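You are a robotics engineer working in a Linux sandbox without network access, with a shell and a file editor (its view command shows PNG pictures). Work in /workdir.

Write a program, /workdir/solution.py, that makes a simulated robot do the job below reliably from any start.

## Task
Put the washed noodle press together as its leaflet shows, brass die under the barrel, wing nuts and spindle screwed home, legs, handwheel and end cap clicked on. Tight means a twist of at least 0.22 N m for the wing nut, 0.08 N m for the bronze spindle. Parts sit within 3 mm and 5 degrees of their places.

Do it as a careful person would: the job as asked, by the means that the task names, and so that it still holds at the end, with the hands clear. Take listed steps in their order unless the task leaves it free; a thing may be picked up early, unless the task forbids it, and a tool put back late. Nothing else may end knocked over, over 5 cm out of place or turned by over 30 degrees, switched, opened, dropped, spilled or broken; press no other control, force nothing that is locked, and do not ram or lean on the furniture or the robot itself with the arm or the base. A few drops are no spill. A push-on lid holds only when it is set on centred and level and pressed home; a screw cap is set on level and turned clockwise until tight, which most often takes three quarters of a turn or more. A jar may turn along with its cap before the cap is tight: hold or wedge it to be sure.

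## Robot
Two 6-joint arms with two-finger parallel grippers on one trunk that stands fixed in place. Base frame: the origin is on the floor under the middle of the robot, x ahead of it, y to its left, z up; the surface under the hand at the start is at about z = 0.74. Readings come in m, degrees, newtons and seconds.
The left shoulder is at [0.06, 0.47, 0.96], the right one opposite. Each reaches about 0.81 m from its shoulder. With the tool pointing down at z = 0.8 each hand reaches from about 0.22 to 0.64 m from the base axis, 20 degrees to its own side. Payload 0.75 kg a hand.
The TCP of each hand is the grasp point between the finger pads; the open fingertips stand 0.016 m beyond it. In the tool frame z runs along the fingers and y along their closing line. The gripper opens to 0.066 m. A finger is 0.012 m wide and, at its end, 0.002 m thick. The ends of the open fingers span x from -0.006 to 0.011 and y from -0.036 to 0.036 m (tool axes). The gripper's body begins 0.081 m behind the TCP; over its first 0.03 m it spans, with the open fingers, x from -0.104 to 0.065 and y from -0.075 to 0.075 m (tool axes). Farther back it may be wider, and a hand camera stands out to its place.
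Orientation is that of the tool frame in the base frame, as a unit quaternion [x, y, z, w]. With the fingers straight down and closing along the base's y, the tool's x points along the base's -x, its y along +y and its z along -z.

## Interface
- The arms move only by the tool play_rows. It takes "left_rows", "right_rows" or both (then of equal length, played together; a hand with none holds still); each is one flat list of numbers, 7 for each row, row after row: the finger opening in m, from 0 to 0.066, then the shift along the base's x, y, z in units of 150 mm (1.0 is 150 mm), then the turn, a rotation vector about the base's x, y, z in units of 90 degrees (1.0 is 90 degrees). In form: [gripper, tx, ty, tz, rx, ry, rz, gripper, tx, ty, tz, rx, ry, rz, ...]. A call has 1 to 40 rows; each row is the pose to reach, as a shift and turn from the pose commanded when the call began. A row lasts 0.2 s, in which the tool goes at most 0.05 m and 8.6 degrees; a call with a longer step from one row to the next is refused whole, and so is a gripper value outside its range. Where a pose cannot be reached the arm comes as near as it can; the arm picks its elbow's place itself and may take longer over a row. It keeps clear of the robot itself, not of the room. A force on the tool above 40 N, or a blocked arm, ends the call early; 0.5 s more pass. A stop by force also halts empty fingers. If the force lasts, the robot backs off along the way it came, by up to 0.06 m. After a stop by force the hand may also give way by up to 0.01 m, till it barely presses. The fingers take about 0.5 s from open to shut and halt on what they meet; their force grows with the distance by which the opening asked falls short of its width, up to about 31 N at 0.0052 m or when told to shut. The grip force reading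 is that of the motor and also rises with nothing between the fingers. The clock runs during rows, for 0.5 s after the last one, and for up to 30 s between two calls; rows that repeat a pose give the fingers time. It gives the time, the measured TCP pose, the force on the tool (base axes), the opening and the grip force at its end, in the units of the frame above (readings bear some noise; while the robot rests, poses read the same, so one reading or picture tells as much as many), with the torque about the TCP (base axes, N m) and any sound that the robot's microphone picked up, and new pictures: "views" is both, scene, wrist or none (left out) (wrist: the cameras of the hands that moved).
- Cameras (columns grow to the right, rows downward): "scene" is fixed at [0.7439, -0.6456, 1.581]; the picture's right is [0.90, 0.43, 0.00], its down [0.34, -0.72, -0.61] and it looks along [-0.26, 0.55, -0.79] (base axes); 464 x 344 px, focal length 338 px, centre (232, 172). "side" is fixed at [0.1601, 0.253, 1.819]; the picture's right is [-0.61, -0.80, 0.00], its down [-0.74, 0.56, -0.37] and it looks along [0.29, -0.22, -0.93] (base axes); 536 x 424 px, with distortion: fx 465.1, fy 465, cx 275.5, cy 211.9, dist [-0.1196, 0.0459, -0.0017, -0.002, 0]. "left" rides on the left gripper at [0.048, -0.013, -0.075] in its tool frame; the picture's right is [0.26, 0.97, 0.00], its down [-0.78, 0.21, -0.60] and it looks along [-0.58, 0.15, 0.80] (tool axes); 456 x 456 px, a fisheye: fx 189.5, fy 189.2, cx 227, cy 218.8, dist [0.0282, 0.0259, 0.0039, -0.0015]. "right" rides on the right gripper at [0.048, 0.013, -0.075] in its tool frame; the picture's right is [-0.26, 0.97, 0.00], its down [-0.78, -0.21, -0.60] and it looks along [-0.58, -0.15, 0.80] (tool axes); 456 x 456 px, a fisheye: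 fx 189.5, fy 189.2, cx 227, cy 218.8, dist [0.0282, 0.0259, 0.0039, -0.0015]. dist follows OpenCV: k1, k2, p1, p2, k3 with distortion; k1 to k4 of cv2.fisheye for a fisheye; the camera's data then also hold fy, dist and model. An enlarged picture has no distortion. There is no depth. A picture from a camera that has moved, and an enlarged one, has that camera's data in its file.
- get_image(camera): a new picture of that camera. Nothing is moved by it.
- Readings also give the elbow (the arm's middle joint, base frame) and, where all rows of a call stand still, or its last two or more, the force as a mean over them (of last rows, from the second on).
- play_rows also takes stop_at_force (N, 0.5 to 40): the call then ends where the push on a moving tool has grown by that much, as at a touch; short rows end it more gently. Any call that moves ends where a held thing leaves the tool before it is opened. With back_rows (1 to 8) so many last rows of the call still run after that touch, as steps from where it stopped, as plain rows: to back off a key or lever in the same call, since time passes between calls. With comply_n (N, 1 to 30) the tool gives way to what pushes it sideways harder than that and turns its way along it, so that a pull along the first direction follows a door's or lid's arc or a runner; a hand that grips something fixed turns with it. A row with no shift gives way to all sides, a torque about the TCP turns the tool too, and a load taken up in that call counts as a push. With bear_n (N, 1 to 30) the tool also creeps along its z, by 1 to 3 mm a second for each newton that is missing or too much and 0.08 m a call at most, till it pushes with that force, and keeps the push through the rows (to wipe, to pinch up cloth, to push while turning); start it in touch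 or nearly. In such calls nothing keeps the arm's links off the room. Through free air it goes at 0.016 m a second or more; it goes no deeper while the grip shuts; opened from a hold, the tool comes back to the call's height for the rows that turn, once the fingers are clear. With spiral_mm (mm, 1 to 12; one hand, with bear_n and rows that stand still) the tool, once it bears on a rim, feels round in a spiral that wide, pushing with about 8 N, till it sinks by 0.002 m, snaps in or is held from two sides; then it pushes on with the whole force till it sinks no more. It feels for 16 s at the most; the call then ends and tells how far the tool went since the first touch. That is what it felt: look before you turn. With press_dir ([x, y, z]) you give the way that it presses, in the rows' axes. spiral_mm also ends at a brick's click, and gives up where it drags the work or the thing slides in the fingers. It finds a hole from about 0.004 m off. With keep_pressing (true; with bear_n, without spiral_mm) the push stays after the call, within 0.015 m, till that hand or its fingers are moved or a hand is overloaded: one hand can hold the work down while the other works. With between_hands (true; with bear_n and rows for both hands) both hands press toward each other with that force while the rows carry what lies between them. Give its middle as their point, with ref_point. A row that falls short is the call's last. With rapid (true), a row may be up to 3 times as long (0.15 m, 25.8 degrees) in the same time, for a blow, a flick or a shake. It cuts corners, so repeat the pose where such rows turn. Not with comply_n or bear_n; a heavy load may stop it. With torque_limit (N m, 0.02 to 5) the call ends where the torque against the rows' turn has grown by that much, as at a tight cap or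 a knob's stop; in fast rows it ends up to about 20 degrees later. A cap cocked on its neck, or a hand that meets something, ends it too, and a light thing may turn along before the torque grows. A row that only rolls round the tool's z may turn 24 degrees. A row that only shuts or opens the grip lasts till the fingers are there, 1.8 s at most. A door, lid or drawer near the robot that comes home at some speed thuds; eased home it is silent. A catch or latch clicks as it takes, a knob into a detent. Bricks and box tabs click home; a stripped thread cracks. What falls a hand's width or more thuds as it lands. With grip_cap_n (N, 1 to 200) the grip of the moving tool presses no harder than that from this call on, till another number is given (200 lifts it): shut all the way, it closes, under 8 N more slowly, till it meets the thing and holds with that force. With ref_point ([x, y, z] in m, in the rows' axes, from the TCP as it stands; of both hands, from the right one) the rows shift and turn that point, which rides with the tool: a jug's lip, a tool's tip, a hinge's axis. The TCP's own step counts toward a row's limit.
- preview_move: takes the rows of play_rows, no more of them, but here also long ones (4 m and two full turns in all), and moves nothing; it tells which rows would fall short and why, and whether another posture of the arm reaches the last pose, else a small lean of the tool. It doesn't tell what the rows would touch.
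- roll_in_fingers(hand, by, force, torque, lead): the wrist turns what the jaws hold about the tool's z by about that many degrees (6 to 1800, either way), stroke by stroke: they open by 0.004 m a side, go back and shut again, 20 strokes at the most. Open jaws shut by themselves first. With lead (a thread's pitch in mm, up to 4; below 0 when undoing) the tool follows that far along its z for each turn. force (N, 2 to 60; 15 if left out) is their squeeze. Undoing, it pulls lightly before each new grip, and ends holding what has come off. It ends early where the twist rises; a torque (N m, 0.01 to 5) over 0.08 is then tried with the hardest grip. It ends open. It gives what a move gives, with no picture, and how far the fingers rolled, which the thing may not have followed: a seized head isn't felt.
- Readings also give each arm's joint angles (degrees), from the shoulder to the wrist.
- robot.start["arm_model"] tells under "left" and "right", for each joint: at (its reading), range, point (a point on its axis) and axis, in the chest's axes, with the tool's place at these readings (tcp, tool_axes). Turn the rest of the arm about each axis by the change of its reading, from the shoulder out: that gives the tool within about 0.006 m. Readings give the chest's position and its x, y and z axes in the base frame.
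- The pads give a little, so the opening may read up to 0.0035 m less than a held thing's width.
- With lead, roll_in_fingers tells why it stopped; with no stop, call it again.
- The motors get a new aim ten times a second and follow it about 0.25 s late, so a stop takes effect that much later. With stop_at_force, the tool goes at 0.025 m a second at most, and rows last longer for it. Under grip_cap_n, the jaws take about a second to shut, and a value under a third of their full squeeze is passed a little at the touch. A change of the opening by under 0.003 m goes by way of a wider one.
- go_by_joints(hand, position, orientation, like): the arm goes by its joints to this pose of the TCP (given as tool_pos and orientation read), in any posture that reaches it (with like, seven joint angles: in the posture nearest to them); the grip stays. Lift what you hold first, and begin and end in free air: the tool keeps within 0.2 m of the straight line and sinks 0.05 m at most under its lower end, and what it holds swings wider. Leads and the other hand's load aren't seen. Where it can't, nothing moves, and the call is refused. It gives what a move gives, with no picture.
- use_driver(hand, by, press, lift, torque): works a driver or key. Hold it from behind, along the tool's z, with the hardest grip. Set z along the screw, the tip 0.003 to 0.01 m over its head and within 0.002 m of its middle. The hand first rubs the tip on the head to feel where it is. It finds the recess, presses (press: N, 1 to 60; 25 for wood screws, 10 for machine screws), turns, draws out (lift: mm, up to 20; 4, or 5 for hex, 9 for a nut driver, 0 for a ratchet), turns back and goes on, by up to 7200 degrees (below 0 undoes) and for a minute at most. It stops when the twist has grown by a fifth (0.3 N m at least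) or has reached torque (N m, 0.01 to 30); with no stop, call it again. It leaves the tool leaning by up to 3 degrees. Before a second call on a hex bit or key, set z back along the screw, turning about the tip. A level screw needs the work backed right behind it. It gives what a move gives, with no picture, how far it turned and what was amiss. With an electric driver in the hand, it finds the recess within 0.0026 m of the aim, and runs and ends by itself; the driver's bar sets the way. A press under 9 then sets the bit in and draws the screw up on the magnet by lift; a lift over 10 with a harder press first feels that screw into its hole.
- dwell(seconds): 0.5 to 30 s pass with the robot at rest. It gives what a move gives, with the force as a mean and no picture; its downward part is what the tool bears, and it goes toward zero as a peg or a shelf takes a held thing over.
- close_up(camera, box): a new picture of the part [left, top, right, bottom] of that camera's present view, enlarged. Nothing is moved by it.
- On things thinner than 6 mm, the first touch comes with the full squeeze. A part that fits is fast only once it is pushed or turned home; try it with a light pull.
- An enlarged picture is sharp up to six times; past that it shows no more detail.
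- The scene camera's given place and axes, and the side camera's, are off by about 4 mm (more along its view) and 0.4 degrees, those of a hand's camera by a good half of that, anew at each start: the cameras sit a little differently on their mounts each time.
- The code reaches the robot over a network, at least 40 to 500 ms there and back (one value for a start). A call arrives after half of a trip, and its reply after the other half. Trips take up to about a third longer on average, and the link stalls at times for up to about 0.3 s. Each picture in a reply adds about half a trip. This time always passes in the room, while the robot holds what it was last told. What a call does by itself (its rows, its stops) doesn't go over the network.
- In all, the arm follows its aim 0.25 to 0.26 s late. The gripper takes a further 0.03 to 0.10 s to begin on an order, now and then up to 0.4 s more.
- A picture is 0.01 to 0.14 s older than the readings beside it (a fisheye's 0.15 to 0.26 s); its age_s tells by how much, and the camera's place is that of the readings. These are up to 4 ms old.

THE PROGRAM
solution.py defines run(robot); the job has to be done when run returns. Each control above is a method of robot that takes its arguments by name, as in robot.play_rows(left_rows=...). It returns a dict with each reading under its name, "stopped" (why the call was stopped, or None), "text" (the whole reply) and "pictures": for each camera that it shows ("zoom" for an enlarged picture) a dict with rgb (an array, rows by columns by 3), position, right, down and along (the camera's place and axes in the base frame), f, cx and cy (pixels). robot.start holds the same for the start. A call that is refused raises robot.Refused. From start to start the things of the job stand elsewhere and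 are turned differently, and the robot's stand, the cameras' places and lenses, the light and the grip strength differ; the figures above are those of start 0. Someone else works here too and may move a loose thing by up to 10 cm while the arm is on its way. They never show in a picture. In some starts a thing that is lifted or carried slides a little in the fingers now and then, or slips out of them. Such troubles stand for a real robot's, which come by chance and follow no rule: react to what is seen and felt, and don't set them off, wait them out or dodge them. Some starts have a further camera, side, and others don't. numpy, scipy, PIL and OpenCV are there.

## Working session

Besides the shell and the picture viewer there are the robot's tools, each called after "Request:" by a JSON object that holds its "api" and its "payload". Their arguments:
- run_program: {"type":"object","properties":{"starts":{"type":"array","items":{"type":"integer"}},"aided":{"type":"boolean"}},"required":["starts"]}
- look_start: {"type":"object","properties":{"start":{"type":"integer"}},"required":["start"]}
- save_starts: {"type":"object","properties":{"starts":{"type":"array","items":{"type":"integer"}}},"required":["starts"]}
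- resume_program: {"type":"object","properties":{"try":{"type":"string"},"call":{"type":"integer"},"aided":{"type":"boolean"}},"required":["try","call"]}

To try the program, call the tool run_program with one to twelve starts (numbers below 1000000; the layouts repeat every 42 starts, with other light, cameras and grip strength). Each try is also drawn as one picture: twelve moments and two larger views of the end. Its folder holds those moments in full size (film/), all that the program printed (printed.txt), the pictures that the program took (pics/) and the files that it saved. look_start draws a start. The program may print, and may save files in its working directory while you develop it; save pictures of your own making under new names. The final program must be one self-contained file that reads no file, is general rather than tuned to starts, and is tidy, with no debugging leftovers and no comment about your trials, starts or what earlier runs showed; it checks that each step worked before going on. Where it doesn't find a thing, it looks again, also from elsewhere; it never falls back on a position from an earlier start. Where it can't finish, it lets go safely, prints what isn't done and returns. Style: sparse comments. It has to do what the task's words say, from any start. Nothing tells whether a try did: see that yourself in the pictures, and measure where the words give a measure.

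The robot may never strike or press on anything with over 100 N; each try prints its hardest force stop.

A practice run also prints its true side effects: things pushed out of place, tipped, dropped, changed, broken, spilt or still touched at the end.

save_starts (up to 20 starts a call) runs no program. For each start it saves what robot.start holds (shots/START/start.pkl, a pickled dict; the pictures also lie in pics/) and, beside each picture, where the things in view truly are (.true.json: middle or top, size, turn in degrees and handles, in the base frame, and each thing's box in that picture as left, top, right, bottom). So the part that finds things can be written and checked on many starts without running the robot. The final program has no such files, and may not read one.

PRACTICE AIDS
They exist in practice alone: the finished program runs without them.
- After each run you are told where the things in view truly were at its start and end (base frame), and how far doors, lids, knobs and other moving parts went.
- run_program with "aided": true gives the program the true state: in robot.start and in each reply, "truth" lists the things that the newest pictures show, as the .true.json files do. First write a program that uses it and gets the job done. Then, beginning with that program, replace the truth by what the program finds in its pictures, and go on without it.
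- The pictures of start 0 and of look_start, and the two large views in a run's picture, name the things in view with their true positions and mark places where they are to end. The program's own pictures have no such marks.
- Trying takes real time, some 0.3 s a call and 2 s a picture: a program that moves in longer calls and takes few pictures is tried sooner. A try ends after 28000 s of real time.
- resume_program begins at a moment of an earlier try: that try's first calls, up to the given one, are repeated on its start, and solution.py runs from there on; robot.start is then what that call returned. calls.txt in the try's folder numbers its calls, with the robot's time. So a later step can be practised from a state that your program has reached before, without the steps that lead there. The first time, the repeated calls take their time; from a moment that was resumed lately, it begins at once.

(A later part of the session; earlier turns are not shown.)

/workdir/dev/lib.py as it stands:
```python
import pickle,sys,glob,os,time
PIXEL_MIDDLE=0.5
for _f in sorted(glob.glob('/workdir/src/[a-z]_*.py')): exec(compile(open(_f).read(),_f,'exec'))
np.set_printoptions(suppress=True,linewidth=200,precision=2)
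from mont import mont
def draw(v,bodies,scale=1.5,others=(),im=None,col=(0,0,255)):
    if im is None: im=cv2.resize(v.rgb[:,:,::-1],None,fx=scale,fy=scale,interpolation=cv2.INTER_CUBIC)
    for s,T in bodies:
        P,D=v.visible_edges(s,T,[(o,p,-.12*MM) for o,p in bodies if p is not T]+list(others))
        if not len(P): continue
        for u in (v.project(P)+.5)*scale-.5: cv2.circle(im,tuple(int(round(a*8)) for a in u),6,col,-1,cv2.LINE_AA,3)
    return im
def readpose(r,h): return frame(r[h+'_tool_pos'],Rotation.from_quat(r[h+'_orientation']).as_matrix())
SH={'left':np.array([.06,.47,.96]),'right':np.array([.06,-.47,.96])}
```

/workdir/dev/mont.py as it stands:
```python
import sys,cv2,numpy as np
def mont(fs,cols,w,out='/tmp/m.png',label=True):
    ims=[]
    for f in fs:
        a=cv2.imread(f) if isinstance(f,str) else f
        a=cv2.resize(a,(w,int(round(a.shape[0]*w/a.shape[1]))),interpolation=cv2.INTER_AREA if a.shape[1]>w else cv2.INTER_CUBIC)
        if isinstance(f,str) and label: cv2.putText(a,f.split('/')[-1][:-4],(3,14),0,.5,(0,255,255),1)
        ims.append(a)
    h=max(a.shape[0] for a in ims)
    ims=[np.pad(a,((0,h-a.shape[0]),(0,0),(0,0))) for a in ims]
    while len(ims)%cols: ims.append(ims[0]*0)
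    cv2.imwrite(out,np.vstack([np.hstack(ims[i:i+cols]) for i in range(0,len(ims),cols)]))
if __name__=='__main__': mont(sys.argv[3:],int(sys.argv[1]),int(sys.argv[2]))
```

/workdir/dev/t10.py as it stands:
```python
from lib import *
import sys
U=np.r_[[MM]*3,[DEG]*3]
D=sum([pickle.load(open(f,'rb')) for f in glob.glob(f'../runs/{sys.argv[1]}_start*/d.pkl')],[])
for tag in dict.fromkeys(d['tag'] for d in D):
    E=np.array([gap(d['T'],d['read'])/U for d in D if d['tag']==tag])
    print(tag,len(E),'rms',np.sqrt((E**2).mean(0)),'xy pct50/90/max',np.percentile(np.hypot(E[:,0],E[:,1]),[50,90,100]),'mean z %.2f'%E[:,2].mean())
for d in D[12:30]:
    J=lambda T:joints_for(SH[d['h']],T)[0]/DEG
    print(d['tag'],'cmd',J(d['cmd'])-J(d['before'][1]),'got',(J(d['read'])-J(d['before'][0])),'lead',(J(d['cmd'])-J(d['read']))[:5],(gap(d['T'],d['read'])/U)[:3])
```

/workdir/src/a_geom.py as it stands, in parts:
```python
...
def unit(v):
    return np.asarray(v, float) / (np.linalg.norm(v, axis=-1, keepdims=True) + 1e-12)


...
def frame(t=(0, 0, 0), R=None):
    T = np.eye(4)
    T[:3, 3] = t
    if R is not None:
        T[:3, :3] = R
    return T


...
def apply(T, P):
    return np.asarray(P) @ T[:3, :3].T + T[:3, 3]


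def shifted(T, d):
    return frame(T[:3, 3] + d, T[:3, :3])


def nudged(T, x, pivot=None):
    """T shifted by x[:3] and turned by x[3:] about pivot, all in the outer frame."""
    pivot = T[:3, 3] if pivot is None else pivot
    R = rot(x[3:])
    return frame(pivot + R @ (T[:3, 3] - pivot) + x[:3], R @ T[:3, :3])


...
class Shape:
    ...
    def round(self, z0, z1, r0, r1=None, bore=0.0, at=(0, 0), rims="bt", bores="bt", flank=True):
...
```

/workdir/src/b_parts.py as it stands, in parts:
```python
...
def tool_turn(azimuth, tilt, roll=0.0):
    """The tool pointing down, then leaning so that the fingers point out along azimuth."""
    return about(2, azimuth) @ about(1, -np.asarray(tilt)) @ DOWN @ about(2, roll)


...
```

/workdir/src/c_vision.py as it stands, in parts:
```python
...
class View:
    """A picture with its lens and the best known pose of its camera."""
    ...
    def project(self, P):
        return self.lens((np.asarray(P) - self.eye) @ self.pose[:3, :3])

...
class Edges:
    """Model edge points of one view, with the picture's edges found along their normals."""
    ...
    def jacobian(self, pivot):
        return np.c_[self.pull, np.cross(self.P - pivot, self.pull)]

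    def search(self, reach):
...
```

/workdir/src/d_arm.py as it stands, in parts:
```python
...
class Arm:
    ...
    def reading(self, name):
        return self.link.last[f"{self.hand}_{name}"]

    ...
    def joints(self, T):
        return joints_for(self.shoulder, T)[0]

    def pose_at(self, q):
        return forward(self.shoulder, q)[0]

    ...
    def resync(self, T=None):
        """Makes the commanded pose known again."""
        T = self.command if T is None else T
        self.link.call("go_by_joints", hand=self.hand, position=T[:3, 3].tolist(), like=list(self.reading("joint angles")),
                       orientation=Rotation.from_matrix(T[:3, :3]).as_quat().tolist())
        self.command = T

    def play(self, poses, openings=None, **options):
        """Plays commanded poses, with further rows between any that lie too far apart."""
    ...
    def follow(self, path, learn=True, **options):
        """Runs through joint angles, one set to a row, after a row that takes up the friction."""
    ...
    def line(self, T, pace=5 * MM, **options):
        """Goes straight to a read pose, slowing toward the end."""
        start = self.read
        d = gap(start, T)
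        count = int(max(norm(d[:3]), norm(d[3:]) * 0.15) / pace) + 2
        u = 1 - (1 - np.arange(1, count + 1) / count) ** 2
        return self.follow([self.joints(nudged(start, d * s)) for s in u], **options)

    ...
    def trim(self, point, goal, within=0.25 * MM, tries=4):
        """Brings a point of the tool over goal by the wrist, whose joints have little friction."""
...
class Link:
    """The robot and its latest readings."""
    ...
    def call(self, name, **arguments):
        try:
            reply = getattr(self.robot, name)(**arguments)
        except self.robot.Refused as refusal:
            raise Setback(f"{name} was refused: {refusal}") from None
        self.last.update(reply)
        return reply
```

```bash
cd /workdir/dev; python3 t10.py 010 | sed 's/  */ /g'
```

```text
up 28 rms [0.52 0.69 1.06 0.14 0.17 0.2 ] xy pct50/90/max [0.75 1.22 1.69] mean z -0.05
hover 28 rms [0.52 0.69 1.08 0.15 0.17 0.14] xy pct50/90/max [0.74 1.27 1.99] mean z -0.18
trim0 28 rms [0.79 0.77 2.57 0.37 0.33 0.18] xy pct50/90/max [0.85 1.86 2.43] mean z -2.08
trim1 28 rms [0.49 0.41 2.96 0.31 0.26 0.16] xy pct50/90/max [0.59 0.89 1.3 ] mean z -2.44
trim2 28 rms [0.49 0.38 3.05 0.31 0.26 0.16] xy pct50/90/max [0.53 0.93 1.36] mean z -2.57
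sh 28 rms [0.7 0.68 1.31 0.26 0.28 0.09] xy pct50/90/max [0.82 1.42 1.96] mean z 0.07
up cmd [-1. -5.12 -0.43 1.03 2.04 -1.04] got [-0.63 -2.25 -0.31 0.9 2.38 -0.9 ] lead [-0.25 -3.21 -0.4 0.12 -0.51] [0.89 0.83 0.72]
hover cmd [-0.02 3.48 1.9 0.02 -2.07 -0.02] got [-0.15 0.68 1.18 0.3 -1.91 -0.21] lead [-0.12 -0.41 0.32 -0.16 -0.66] [ 0.33 -0.11 0.61]
trim0 cmd [ 0. -0. 0. -0.04 0.64 0.03] got [-0.03 0.15 0.3 0.2 0.32 -0.3 ] lead [-0.09 -0.56 0.02 -0.39 -0.34] [-1.25 1.34 -4.07]
trim1 cmd [-0. 0. -0. 0.19 -0.72 0.02] got [-0.04 0.05 0.02 0.3 -0.4 0.01] lead [-0.05 -0.61 0. -0.51 -0.66] [-0.44 0.79 -3.89]
trim2 cmd [ 0. 0. 0. 0.22 -0.07 -0.23] got [-0.03 0.02 0.01 0.1 -0. -0.01] lead [-0.01 -0.63 -0.01 -0.4 -0.72] [-0.58 0.71 -4.15]
sh cmd [ 0. 0.8 0. -0. -0. -0. ] got [-0.01 0.46 0.27 -0.1 -0.5 0. ] lead [-0.01 -0.29 -0.28 -0.3 -0.22] [ 0.05 -0.42 0.2 ]
up cmd [ 0.58 -3.56 -3.95 0.68 4.18 0.11] got [ 0.56 -0.78 -3.36 -0.1 3.92 0.91] lead [ 0.01 -3.07 -0.87 0.48 0.04] [0.23 0.69 0.36]
hover cmd [-0.29 3.5 1.97 0.06 -2.11 -0.32] got [ 0. 0.81 1.01 -0.02 -1.6 -0.11] lead [-0.28 -0.38 0.09 0.56 -0.47] [ 0.25 0.57 -0.73]
trim0 cmd [ 0. 0. -0. -1.01 -0.04 1.04] got [-0.19 0.08 0.05 0.21 -0.03 -0.4 ] lead [-0.09 -0.45 0.04 -0.66 -0.48] [-0.99 -0.61 -1.86]
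trim1 cmd [ 0. 0. -0. 1.31 -0.09 -0.96] got [-0.02 0.01 0.02 0.9 -0.09 -0.49] lead [-0.08 -0.46 0.02 -0.26 -0.47] [ 0.27 0.54 -1.93]
trim2 cmd [ 0. 0. 0. -0.2 -0.04 0.08] got [-0. 0.02 0.01 0. 0.01 -0. ] lead [-0.07 -0.48 0.01 -0.46 -0.53] [ 0.17 0.57 -2.23]
sh cmd [ 0. 0.67 0. -0. -0. 0. ] got [-0.03 0.52 0.08 -0.09 -0.33 -0. ] lead [-0.04 -0.32 -0.07 -0.37 -0.2 ] [ 0.08 -0.82 0.56]
up cmd [ 0.47 -3.91 -1.8 -1.84 1.21 0.88] got [ 0.17 -1.14 -1.45 -1.8 1.45 0.91] lead [ 0.25 -3.1 -0.42 -0.41 -0.44] [-0.51 -0.93 1.68]
hover cmd [ 0.02 3.42 2. -0.03 -2.18 0.03] got [ 0.08 0.79 1. -0.51 -1.6 0.39] lead [ 0.2 -0.46 0.57 0.07 -1.02] [-0.53 -1.12 0.85]
trim0 cmd [ 0. -0. 0. 0.6 1. -0.2] got [ 0.01 0. 0.74 1. -0.14 -0.6 ] lead [ 0.18 -0.47 -0.17 -0.34 0.11] [-0.95 2.24 -4.34]
trim1 cmd [ 0. 0. 0. -0.36 -1.43 0.08] got [ 0.07 0.04 0.04 -0.6 -0.79 0.3 ] lead [ 0.11 -0.51 -0.21 -0.1 -0.53] [ 0.22 0.63 -3.27]
trim2 cmd [ 0. 0. 0. -0.4 -0.07 0.22] got [-0.01 0.05 -0.05 -0.19 -0.22 0.11] lead [ 0.12 -0.56 -0.16 -0.31 -0.38] [ 0.46 -0.21 -3.04]
sh cmd [0. 0.69 0. 0. 0. 0. ] got [ 0.02 0.31 0.12 -0.41 -0.19 0.29] lead [ 0.1 -0.18 -0.28 0.11 -0.2 ] [-0.3 -0.59 2.25]
```

```bash
cd /workdir; cat > solution.py <<'E'
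import sys; sys.path.insert(0,'/workdir/dev')
from lib import *
U=np.r_[[MM]*3,[DEG]*3]
def byj(a,poses,**k):
    T=poses[-1]; q=a.joints(T); like=np.insert((q/DEG-JOINT_ZEROS)*a.signs,2,0)
    r=a.link.call("go_by_joints", hand=a.hand, position=T[:3, 3].tolist(), like=like.tolist(),orientation=Rotation.from_matrix(T[:3, :3]).as_quat().tolist())
    a.command=T; return r
def run(robot):
    L=Link(robot); A={h:Arm(L,h) for h in HANDS}; rng=np.random.default_rng(0); D=[]
    for h in HANDS:
        a=A[h]; a.resync()
        sg=1 if h=='left' else -1
        a.play([frame([.2,sg*.6,1.05],DOWN)])
    for h in HANDS:
      a=A[h]; sg=1 if h=='left' else -1
      for p,tilt in(([.55,sg*.03,.93],40),([.45,sg*.15,.9],15)):
        az=np.arctan2(p[1]-sg*.47,p[0]-.06); H=frame(p,tool_turn(az,tilt*DEG))
        a.line(shifted(H,[0,0,.1]),pace=.04,learn=False); a.line(H,pace=.02)
        a.play=lambda poses,**k: byj(a,poses)
        def rec(tag,T,fn):
            before=(a.read,a.command,a.learned.copy()); fn(); D.append(dict(h=h,tag=tag,T=T,before=before,read=a.read,cmd=a.command,t=L.last['t'],F=a.reading('ft_force')))
        for i in range(6):
            T=nudged(H,np.r_[rng.normal(size=3)*2*MM,rng.normal(size=3)*.5*DEG])
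            T1=shifted(T,[0,0,.012]); rec('up',T1,lambda:a.line(T1))
            rec('hover',T,lambda:a.line(T))
            rec('wait',T,lambda:L.call('dwell',seconds=1.5))
            for k in range(3): rec(f'trim{k}',T,lambda:a.trim(np.zeros(3),T[:3,3],tries=1))
            q=a.angles; e=np.eye(6)[1]*.55*DEG
            rec('sh',a.pose_at(q+e),lambda:a.follow([q+e*s for s in(.4,.8,1)]))
        print(h,a.learned/DEG); del a.play
        a.line(shifted(H,[0,0,.1]),pace=.04,learn=False)
      a.line(frame([.2,sg*.6,1.05],DOWN),pace=.04,learn=False)
    pickle.dump(D,open('d.pkl','wb'))
E
```

```text
(no output)
```

Request:
{"api": "run_program", "payload": {"starts": [4]}}

```text
start 4: the program ran to its end; ended at 201 s after 166 calls; force stops 0; side effects: none; picture: runs/011_start4/film.png
truly, at the start (base frame, m): green press base middle [0.459, -0.004, 0.756], turned -92.0 degrees; white catch dish middle [0.345, 0.292, 0.754], turned -90.0 degrees; press table middle [0.571, 0.266, 0.807], turned -111.0 degrees; brass die middle [0.325, 0.04, 0.749], turned -98.0 degrees; black die middle [0.362, -0.26, 0.749], turned -111.0 degrees; white die middle [0.328, -0.159, 0.749], turned 160.0 degrees; orange seal middle [0.325, 0.112, 0.752], turned -90.0 degrees; steel barrel middle [0.332, 0.194, 0.775], turned -86.0 degrees; cream piston middle [0.449, -0.162, 0.778], turned -107.0 degrees; blue barrel lid middle [0.467, -0.242, 0.748], turned -88.0 degrees; green yoke middle [0.619, -0.292, 0.747], turned 89.0 degrees; steel leg middle [0.373, 0.363, 0.775], turned 179.0 degrees; steel leg middle [0.451, 0.325, 0.775], turned 37.0 degrees; steel leg middle [0.432, 0.232, 0.775], turned 47.0 degrees; steel leg middle [0.4, 0.184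, 0.775], turned -105.0 degrees; wing nut middle [0.512, -0.426, 0.749], turned -70.0 degrees
truly, at the end (base frame, m): green press base middle [0.459, -0.004, 0.756], turned -92.0 degrees; white catch dish middle [0.345, 0.292, 0.754], turned -90.0 degrees; press table middle [0.571, 0.266, 0.807], turned -111.0 degrees; brass die middle [0.325, 0.04, 0.749], turned -98.0 degrees; black die middle [0.362, -0.26, 0.749], turned -111.0 degrees; white die middle [0.328, -0.159, 0.749], turned 160.0 degrees; orange seal middle [0.325, 0.112, 0.752], turned -90.0 degrees; steel barrel middle [0.332, 0.194, 0.775], turned -86.0 degrees; cream piston middle [0.449, -0.162, 0.778], turned -107.0 degrees; blue barrel lid middle [0.467, -0.242, 0.748], turned -88.0 degrees; green yoke middle [0.619, -0.292, 0.747], turned 89.0 degrees; steel leg middle [0.373, 0.363, 0.775], turned 179.0 degrees; steel leg middle [0.451, 0.325, 0.775], turned 37.0 degrees; steel leg middle [0.432, 0.232, 0.775], turned 47.0 degrees; steel leg middle [0.4, 0.184, 0.775], turned -105.0 degrees; wing nut middle [0.512, -0.426, 0.749], turned -70.0 degrees
left [[-0.01 -0.07  0.11 -0.1  -0.01 -0.02]
 [-0.    0.02 -0.08  0.01 -0.01  0.09]]
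left [[-0.05 -0.03 -0.07 -0.14 -0.06 -0.07]
 [ 0.01  0.2  -0.05  0.03  0.05  0.13]]
right [[ 0.    0.01  0.05 -0.14 -0.14 -0.08]
 [ 0.03  0.03  0.05  0.09  0.02  0.12]]
right [[ 0.02 -0.03 -0.06 -0.15  0.01 -0.02]
 [ 0.02  0.08 -0.05  0.04  0.04  0.12]]
```

```bash
cd /workdir/dev; python3 t10.py 011 | sed 's/  */ /g'
```

```text
up 24 rms [0.41 0.49 1.11 0.11 0.11 0.12] xy pct50/90/max [0.58 0.9 1.04] mean z -0.23
hover 24 rms [0.37 0.35 0.77 0.15 0.12 0.18] xy pct50/90/max [0.43 0.74 0.96] mean z 0.23
wait 24 rms [0.42 0.46 1.73 0.17 0.14 0.19] xy pct50/90/max [0.52 0.98 1.29] mean z -1.53
trim0 24 rms [0.53 0.4 2.28 0.27 0.24 0.19] xy pct50/90/max [0.52 1.07 1.4 ] mean z -2.10
trim1 24 rms [0.43 0.33 2.53 0.25 0.25 0.22] xy pct50/90/max [0.42 0.75 1.36] mean z -2.34
trim2 24 rms [0.42 0.35 2.69 0.3 0.22 0.21] xy pct50/90/max [0.47 0.81 1.01] mean z -2.53
sh 24 rms [0.44 0.56 1.21 0.17 0.17 0.1 ] xy pct50/90/max [0.6 0.99 1.41] mean z -0.42
trim2 cmd [ 0. 0. 0. 0.07 -0.02 0.18] got [ 0.01 0.02 0.03 0.6 -0.58 -0.6 ] lead [ 0.05 -0.53 -0.44 -0.2 -0.27] [ 0.61 0.41 -3.39]
sh cmd [-0. 0.69 0. 0. 0. -0. ] got [-0.04 0.48 -0.01 0.19 -0.1 -0.01] lead [ 0.09 -0.32 -0.43 -0.38 -0.16] [ 0.23 -0.3 1.11]
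up cmd [-1.03 -4.82 -0.49 1.36 2.3 -1.4 ] got [-0.68 -2.07 -0.31 0.7 2.38 -0.61] lead [-0.26 -3.06 -0.61 0.28 -0.25] [0.54 0.63 1.12]
hover cmd [-0.02 3.45 1.96 0.02 -2.12 -0.02] got [-0.15 0.59 1.5 0.42 -2.2 -0.78] lead [-0.12 -0.21 -0.16 -0.12 -0.17] [-0.28 0.14 0.31]
wait cmd [0. 0. 0. 0. 0. 0.] got [-0.02 0.21 0.01 -0.22 0.02 0.59] lead [-0.11 -0.41 -0.17 0.09 -0.19] [-0.85 -0.16 -2.2 ]
trim0 cmd [ 0. 0. 0. 0.37 -0.35 -0.02] got [ 0.01 0.02 0.3 0.51 -0.71 -0.29] lead [-0.12 -0.43 -0.47 -0.04 0.17] [ 0.38 0.18 -2.97]
trim1 cmd [ 0. 0. 0. -0.24 -0.2 0.15] got [-0.01 0.01 0. 0.1 -0.01 -0. ] lead [-0.1 -0.45 -0.47 -0.38 -0.03] [ 0.39 0.21 -3.14]
trim2 cmd [0. 0. 0. 0.07 0.01 0.02] got [ 0. 0.03 -0.02 0. -0. -0. ] lead [-0.1 -0.48 -0.44 -0.31 -0.01] [ 0.45 0.15 -3.33]
sh cmd [-0. 0.77 0. 0. -0. -0. ] got [-0.02 0.4 0.11 -0.1 -0.29 0. ] lead [-0.09 -0.11 -0.56 -0.21 0.27] [ 0.04 -0.58 1.58]
up cmd [ 0.6 -3.43 -4.04 0.82 4.68 -0.45] got [ 0.43 -0.52 -3.63 0.31 4.79 -0.1 ] lead [ 0.09 -3.01 -0.97 0.31 0.17] [-0.16 0.43 -0.41]
hover cmd [-0.3 3.55 1.93 0.06 -2.12 -0.07] got [-0.11 0.83 0.83 0.5 -1.49 -0.3 ] lead [-0.11 -0.29 0.13 -0.13 -0.46] [ 0.01 -0.1 -0.67]
wait cmd [0. 0. 0. 0. 0. 0.] got [-0.02 0.21 0. -0.12 -0. 0.19] lead [-0.09 -0.49 0.13 -0.02 -0.45] [-0.39 -0.37 -3.06]
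trim0 cmd [ 0. -0. 0. 0.38 -0.01 -0.08] got [ 0.01 0.01 0.11 -0.1 0. 0.1 ] lead [-0.1 -0.5 0.02 0.46 -0.47] [-0.79 -0.18 -3.94]
trim1 cmd [-0. 0. 0. -0.02 -0.04 0.05] got [-0.01 0.02 0.01 -0. -0. -0. ] lead [-0.08 -0.52 0.02 0.44 -0.51] [-0.9 -0.25 -4.21]
trim2 cmd [ 0. -0. 0. 0.07 -0.03 -0.04] got [ 0. 0.02 -0. 0.01 0. 0.01] lead [-0.09 -0.54 0.02 0.51 -0.54] [-0.87 -0.2 -4.41]
sh cmd [ 0. 0.85 0. 0. -0. -0. ] got [ 0.03 0.57 0.2 0.51 -0.4 -0.2 ] lead [-0.12 -0.26 -0.18 -0. -0.15] [ 1.13 0.85 -0.73]
up cmd [ 0.49 -4.17 -1.77 -2.12 1.13 1.09] got [ 0.16 -1.28 -1.38 -1.81 1.41 0.8 ] lead [ 0.2 -3.15 -0.57 -0.31 -0.43] [-0.62 -0.1 -0.68]
hover cmd [ 0.02 3.44 2. -0.03 -2.19 0.03] got [ 0.19 0.37 1.86 -0.9 -2.81 0.71] lead [ 0.03 -0.09 -0.43 0.56 0.2 ] [-0.21 0.08 -0.33]
```

```bash
cd /workdir/dev; cat > t11.py <<'E'
from lib import *
ims=[]
for st,h in((0,'left'),(1,'left'),(2,'right'),(5,'right')):
    s=pickle.load(open(f'../shots/{st}/start.pkl','rb')); v=View(s['pictures'][h]); T=readpose(s,h)
    print((inv(T)@v.pose)[:3,3]*1000,v.focal,v.centre)
    im=cv2.resize(v.rgb[:,:,::-1],None,fx=3,fy=3,interpolation=cv2.INTER_CUBIC)
    for sg in(-1,1):
        for z,x0,x1,th in FINGER[:5]:
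            for x in(x0,x1):
                for t in(0,th):
                    u=(v.project(apply(T,np.array([x,sg*(33+t),z])*MM))+.5)*3
                    cv2.circle(im,(int(u[0]),int(u[1])),2,(0,0,255) if t==0 else (0,255,255),-1)
    ims.append(im[560:1100,150:1250])
mont(ims,2,800)
E
python3 t11.py
```

```text
[ 47.65 -11.54 -75.73] [189.5 189.2] [226.5 218.3]
[ 47.23 -13.19 -75.58] [189.5 189.2] [226.5 218.3]
[ 47.15  12.4  -74.57] [189.5 189.2] [226.5 218.3]
[ 47.47  12.15 -74.75] [189.5 189.2] [226.5 218.3]
```

View /tmp/m.png

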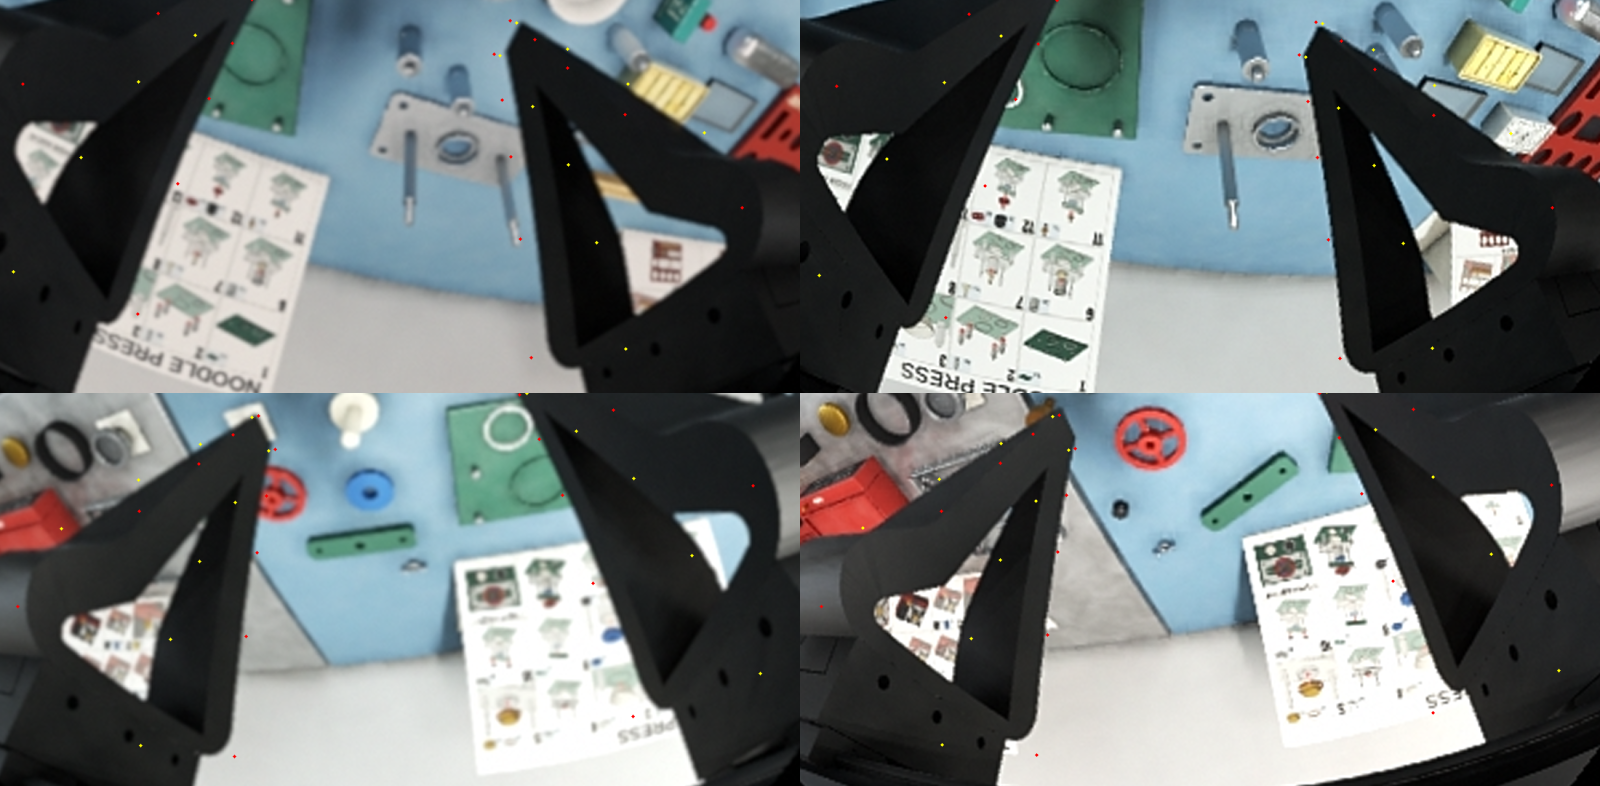

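```bash
cd /workdir/dev; cat > t11.py <<'E'
from lib import *
ims=[]
for h in HANDS:
  M=[];st_=[]
  for st in range(20):
    s=pickle.load(open(f'../shots/{st}/start.pkl','rb')); v=View(s['pictures'][h]); T=readpose(s,h)
    m=inv(T)@v.pose; M.append(m)
    g=v.rgb.max(2).astype(np.float32); st_.append(np.clip((g-25)/60,0,1))
  med=np.median(st_,0); M0=frame(np.mean([m[:3,3] for m in M],0),Rotation.from_matrix([m[:3,:3] for m in M]).mean().as_matrix()); print(h,M0[:3,3]*1000,M0[:3,:3].round(4).tolist())
  for st in range(20):
    out=[]
    for (x0,y0,x1,y1) in ([(180,165,250,215),(305,185,365,240),(90,250,200,320),(320,270,400,330)] if h=='left' else [(90,185,150,240),(205,165,275,215),(55,270,135,330),(255,250,365,320)]):
        r=cv2.matchTemplate(cv2.resize(st_[st][y0-5:y1+5,x0-5:x1+5],None,fx=4,fy=4),cv2.resize(med[y0:y1,x0:x1],None,fx=4,fy=4),cv2.TM_SQDIFF)
        out+=list(np.array(cv2.minMaxLoc(r)[2])/4-5)
    v=View(pickle.load(open(f'../shots/{st}/start.pkl','rb'))['pictures'][h]); P=np.array([[0,-.033,.016],[0,.033,.016]])
    v.pose=M[st]; a=v.project(P); v.pose=M0; 
    if st<10: print(st,np.array(out),(a-v.project(P)).ravel(),gap(M0,M[st])/np.r_[[MM]*3,[DEG]*3],v.focal)
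  ims.append(cv2.cvtColor((np.mean(st_,0)*255).astype(np.uint8),cv2.COLOR_GRAY2BGR))
mont(ims,2,700)
E
python3 t11.py | sed 's/  */ /g'
```

```text
left [ 47.91 -13.03 -75.68] [[0.2561, -0.7757, -0.5768], [0.9666, 0.2056, 0.1527], [0.0001, -0.5967, 0.8025]]
0 [-4.5 5. -1. 1.25 3.25 -4.25 1.25 4. ] [-2.33 -1.18 -1.9 -1.03] [-0.25 1.49 -0.05 0.07 -0.06 -0.03] [189.5 189.2]
1 [ 5. 5. -4. 1.5 5. -4. -0.25 5. ] [ 0.32 -0.94 0.64 -0.54] [-0.68 -0.16 0.1 0.05 0.04 -0.11] [189.5 189.2]
2 [ 5. 5. -1.75 -5. -5. -5. 0.25 -2.75] [-0.08 1.23 -0.32 1.13] [ 0.5 -0.01 0.03 0.04 0.12 -0.01] [189.5 189.2]
3 [ 3.75 1.5 -5. 1.25 5. 5. 3. 5. ] [ 0.5 -1.49 1.15 -1.29] [-1.1 -0.41 0.21 -0.11 0.01 0. ] [189.5 189.2]
4 [-1.5 4.75 -4. -5. -3. -4.5 -2.5 -5. ] [-2.63 0.08 -2.5 0.06] [ 0.5 1.54 0.02 0.06 -0.06 -0.04] [189.5 189.2]
5 [ 5. 2.5 -0.5 0.75 -5. -5. -3.25 1. ] [-0.68 0.87 -0.9 0.78] [ 0.55 0.09 0.04 -0.09 0.03 -0.09] [189.5 189.2]
6 [ 5. 5. -0.75 1.25 -5. -5. -0.5 5. ] [ 0.55 2.03 -0.25 1.68] [ 1.27 -0.3 -0.12 0.04 -0.03 0.04] [189.5 189.2]
7 [ 5. 5. 3.75 -4. 0.25 1.25 5. -0.75] [1.85 0.85 1.4 0.63] [ 0.25 -1.11 -0.08 -0.06 0.02 0.07] [189.5 189.2]
8 [-1.5 4.25 5. -2.75 1.75 -5. -2.25 -5. ] [1.53 0.29 1.22 0.32] [ 0.15 -0.91 0.01 -0.02 -0.08 -0.03] [189.5 189.2]
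9 [ 5. -5. 4.75 -3. -1.75 3.5 3.25 -3.25] [ 1.24 -0.71 1.39 -0.6 ] [-0.7 -0.61 -0.04 0. 0.07 0.03] [189.5 189.2]
right [ 47.43 12.7 -74.78] [[-0.2562, -0.7757, -0.5767], [0.9666, -0.2052, -0.1533], [0.0005, -0.5967, 0.8024]]
0 [ 3.75 2. -5. -5. 5. 1.75 2. -4.75] [0.92 0.47 0.54 0.64] [ 0.6 -0.1 -0.13 0.09 -0.04 0.05] [189.5 189.2]
1 [ 5. -4. -0.5 -5. -4.5 5. -0.25 0.5 ] [-1.06 0.09 -0.97 0.07] [-0.15 0.65 0.19 0.05 -0.02 -0.01] [189.5 189.2]
2 [ 5. 2. -5. -5. 3. 2.25 -4.75 -4.75] [ 0.42 -0.1 0.84 -0.09] [-0.28 -0.3 0.21 0.06 0.1 -0. ] [189.5 189.2]
3 [ 5. -0.75 -4.75 -5. 5. -2.25 -1. -3.75] [-0.93 0.42 -1.3 0.42] [ 0.1 0.69 -0.14 -0.02 0.04 0.01] [189.5 189.2]
4 [-0.25 0. 5. -5. 0.75 5. 5. -2.5 ] [ 1.18 -0.09 0.99 0.2 ] [ 0.45 -0.31 -0.1 0.17 -0.1 -0. ] [189.5 189.2]
5 [ 5. -0.5 -5. -5. 5. -5. -5. -4.25] [ 0.53 -0.54 0.68 -0.61] [ 0.05 -0.55 0.04 -0.07 -0.17 -0.01] [189.5 189.2]
6 [-5. -5. -1.75 -5. -5. -1.5 5. -2. ] [ 0.6 -0.57 0.91 -0.83] [-0.4 -0.61 0. -0.07 0.03 0.07] [189.5 189.2]
7 [ 5. -4.5 -5. -5. 4.25 -5. -3. -5. ] [-0.74 -0.92 -0.64 -1.12] [-0.65 0.29 -0.15 0.01 0. 0.03] [189.5 189.2]
8 [ 3.75 -5. -5. 4.5 -3. -1.25 1.75 5. ] [-0.49 0.11 -0.53 0.19] [ 0.1 0.15 0.04 -0.05 -0.04 -0.08] [189.5 189.2]
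9 [ 5. -2.25 5. 1.75 5. -5. -4.25 -3.5 ] [-0.36 0.07 -0.37 0.05] [-0.15 0.24 -0.02 0.01 0.07 0.01] [189.5 189.2]
```

View /tmp/m.png

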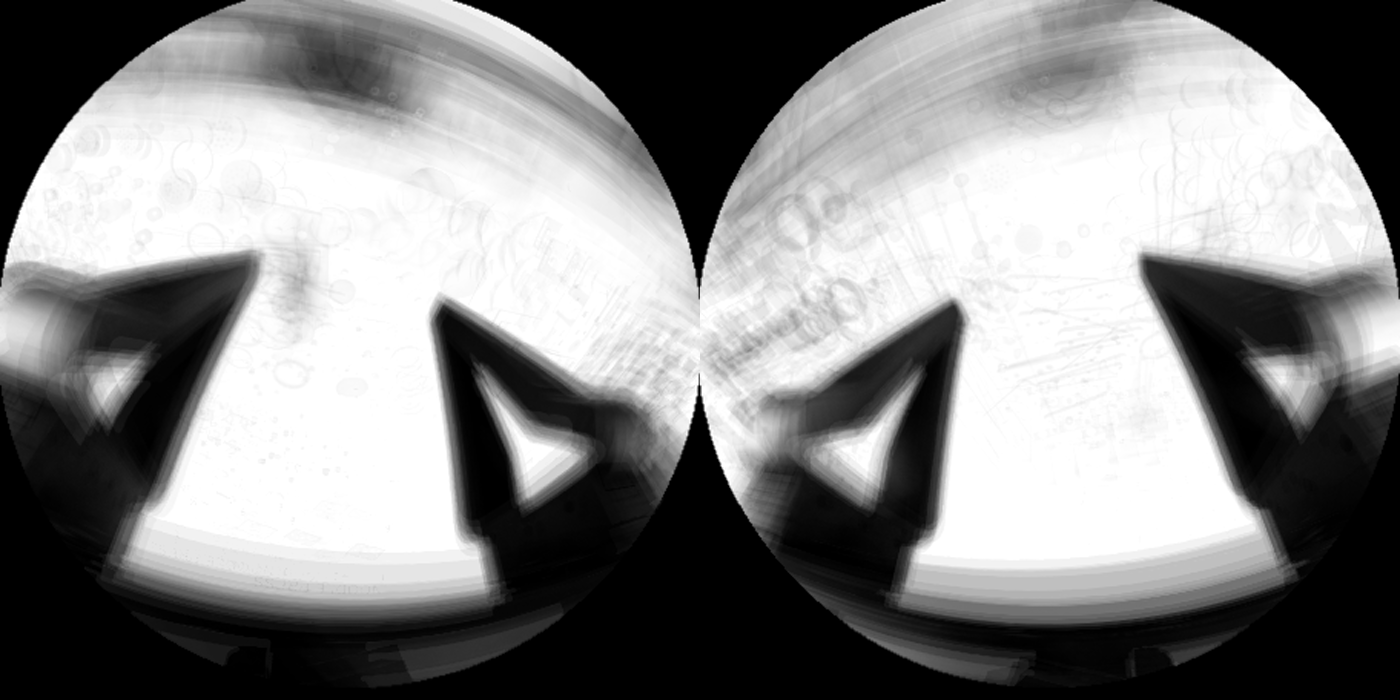

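```bash
cd /workdir/dev; cat > t11.py <<'E'
from lib import *
V=np.array([[-5.5,0,16],[-18.5,0,-50],[5.5,2,16],[19.5,20,-35],[5.5,0,16]])*MM
LINES=[(0,1),(2,3),(0,4)]
VS=[];X=[]
for h in HANDS:
  M=[];vs=[]
  for st in range(20):
    s=pickle.load(open(f'../shots/{st}/start.pkl','rb')); v=View(s['pictures'][h]); M.append(inv(readpose(s,h))@v.pose); v.h=h; vs.append(v); v.w=s[h+'_gripper_width']
  sg=-1 if h=='left' else 1
  M0=frame([.0477,sg*.0129,-.0752],Rotation.from_matrix([m[:3,:3] for m in M]).mean().as_matrix())
  for v,m in zip(vs,M): v.M0=M0; v.x=np.zeros(6); v.giv=gap(M0,m)
  VS+=vs
S=np.r_[[2*MM]*3,[.3*DEG]*3]
for it in range(6):
    rows=[];ys=[]
    for i,v in enumerate(VS):
        v.pose=nudged(v.M0,v.x); v.pts=[]
        for side in(-1,1):
            f=np.array([1,side,1])
            for a,b in LINES:
                u=np.linspace(.06,.94,14) if b!=4 else np.array([.3,.5,.7])
                P=(V[a]+np.outer(u,V[b]-V[a]))*f+[0,side*.033,0]; D=np.tile(unit((V[b]-V[a])*f),(len(u),1))
                e=Edges(v,P,D); w,q=e.search([9,6,4,3,3,3][it]); v.pts+=list(e.uv)
                for k in range(len(u)):
                    if q[k,0]<.7: continue
                    r=np.zeros(15+6*len(VS)); r[3*a:3*a+3]+=e.pull[k]*f*(1-u[k])*3*MM; r[3*b:3*b+3]+=e.pull[k]*f*u[k]*3*MM
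                    r[15+6*i:21+6*i]=-e.jacobian(v.eye)[k]*S; wt=1/.4/(1+(w[k,0]/[5,3,1.5,1,1,1][it])**2)
                    rows.append(r*wt);ys.append(w[k,0]*wt)
    A=np.array(rows);y=np.array(ys); x0=np.r_[np.zeros(15),np.concatenate([v.x/S for v in VS])]
    P_=np.ones(A.shape[1]); P_[[1,13]]=1e4; P_[[5,11]]=100
    x=np.linalg.solve(A.T@A+np.diag(P_),A.T@y-x0); V+=x[:15].reshape(5,3)*3*MM
    for i,v in enumerate(VS): v.x+=x[15+6*i:21+6*i]*S
    print(it,len(y),(y-A@x).std()*.4,(V*1000).round(1).tolist())
X=np.array([v.x for v in VS])/np.r_[[MM]*3,[DEG]*3]; G=np.array([v.giv for v in VS])/np.r_[[MM]*3,[DEG]*3]
print(X[:20].mean(0),X[20:].mean(0),X.std(0),[np.corrcoef(X[:,k],G[:,k])[0,1].round(2) for k in range(3)])
ims=[]
for v in VS[1::10]:
    im=cv2.resize(v.rgb[:,:,::-1],None,fx=3,fy=3,interpolation=cv2.INTER_CUBIC)
    for u in v.pts: cv2.circle(im,tuple(int(a) for a in (u+.5)*3),2,(0,0,255),-1)
    ims.append(im[450:1050,150:1250])
mont(ims,2,700)
E
python3 t11.py | sed 's/  */ /g'
```

```text
0 2288 0.7248878785621948 [[-2.0, 0.0, 14.8], [-15.9, 0.4, -50.0], [8.1, 0.0, 16.0], [19.3, 19.4, -35.0], [5.5, -0.0, 16.7]]
1 2351 0.4300573005405004 [[-1.9, 0.0, 16.3], [-20.3, 3.4, -50.0], [7.4, 2.4, 16.8], [19.1, 20.5, -35.0], [5.0, -0.0, 15.9]]
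2 2362 0.19665391037894214 [[-2.0, 0.0, 16.4], [-24.5, 5.9, -50.0], [6.9, 3.7, 17.1], [18.2, 23.5, -35.0], [6.1, -0.0, 16.1]]
3 2376 0.14687854702335543 [[-2.0, 0.0, 16.4], [-25.5, 6.5, -50.0], [6.8, 4.0, 17.2], [17.9, 24.6, -35.0], [6.7, -0.0, 16.2]]
4 2372 0.14586702332565238 [[-1.9, 0.0, 16.4], [-25.7, 6.6, -50.0], [6.9, 3.9, 17.2], [18.0, 24.6, -35.0], [7.0, -0.0, 16.3]]
5 2370 0.14553510428729852 [[-1.9, -0.0, 16.4], [-25.7, 6.6, -50.0], [6.9, 3.9, 17.2], [18.0, 24.6, -35.0], [7.1, -0.0, 16.3]]
[ 0.14 -0.21 0.09 -0.02 0.01 -0.04] [-0.14 -0.16 -0.09 -0.06 -0.01 -0. ] [1.87 1.17 2.98 0.13 0.15 0.26] [np.float64(0.24), np.float64(-0.01), np.float64(0.02)]
```

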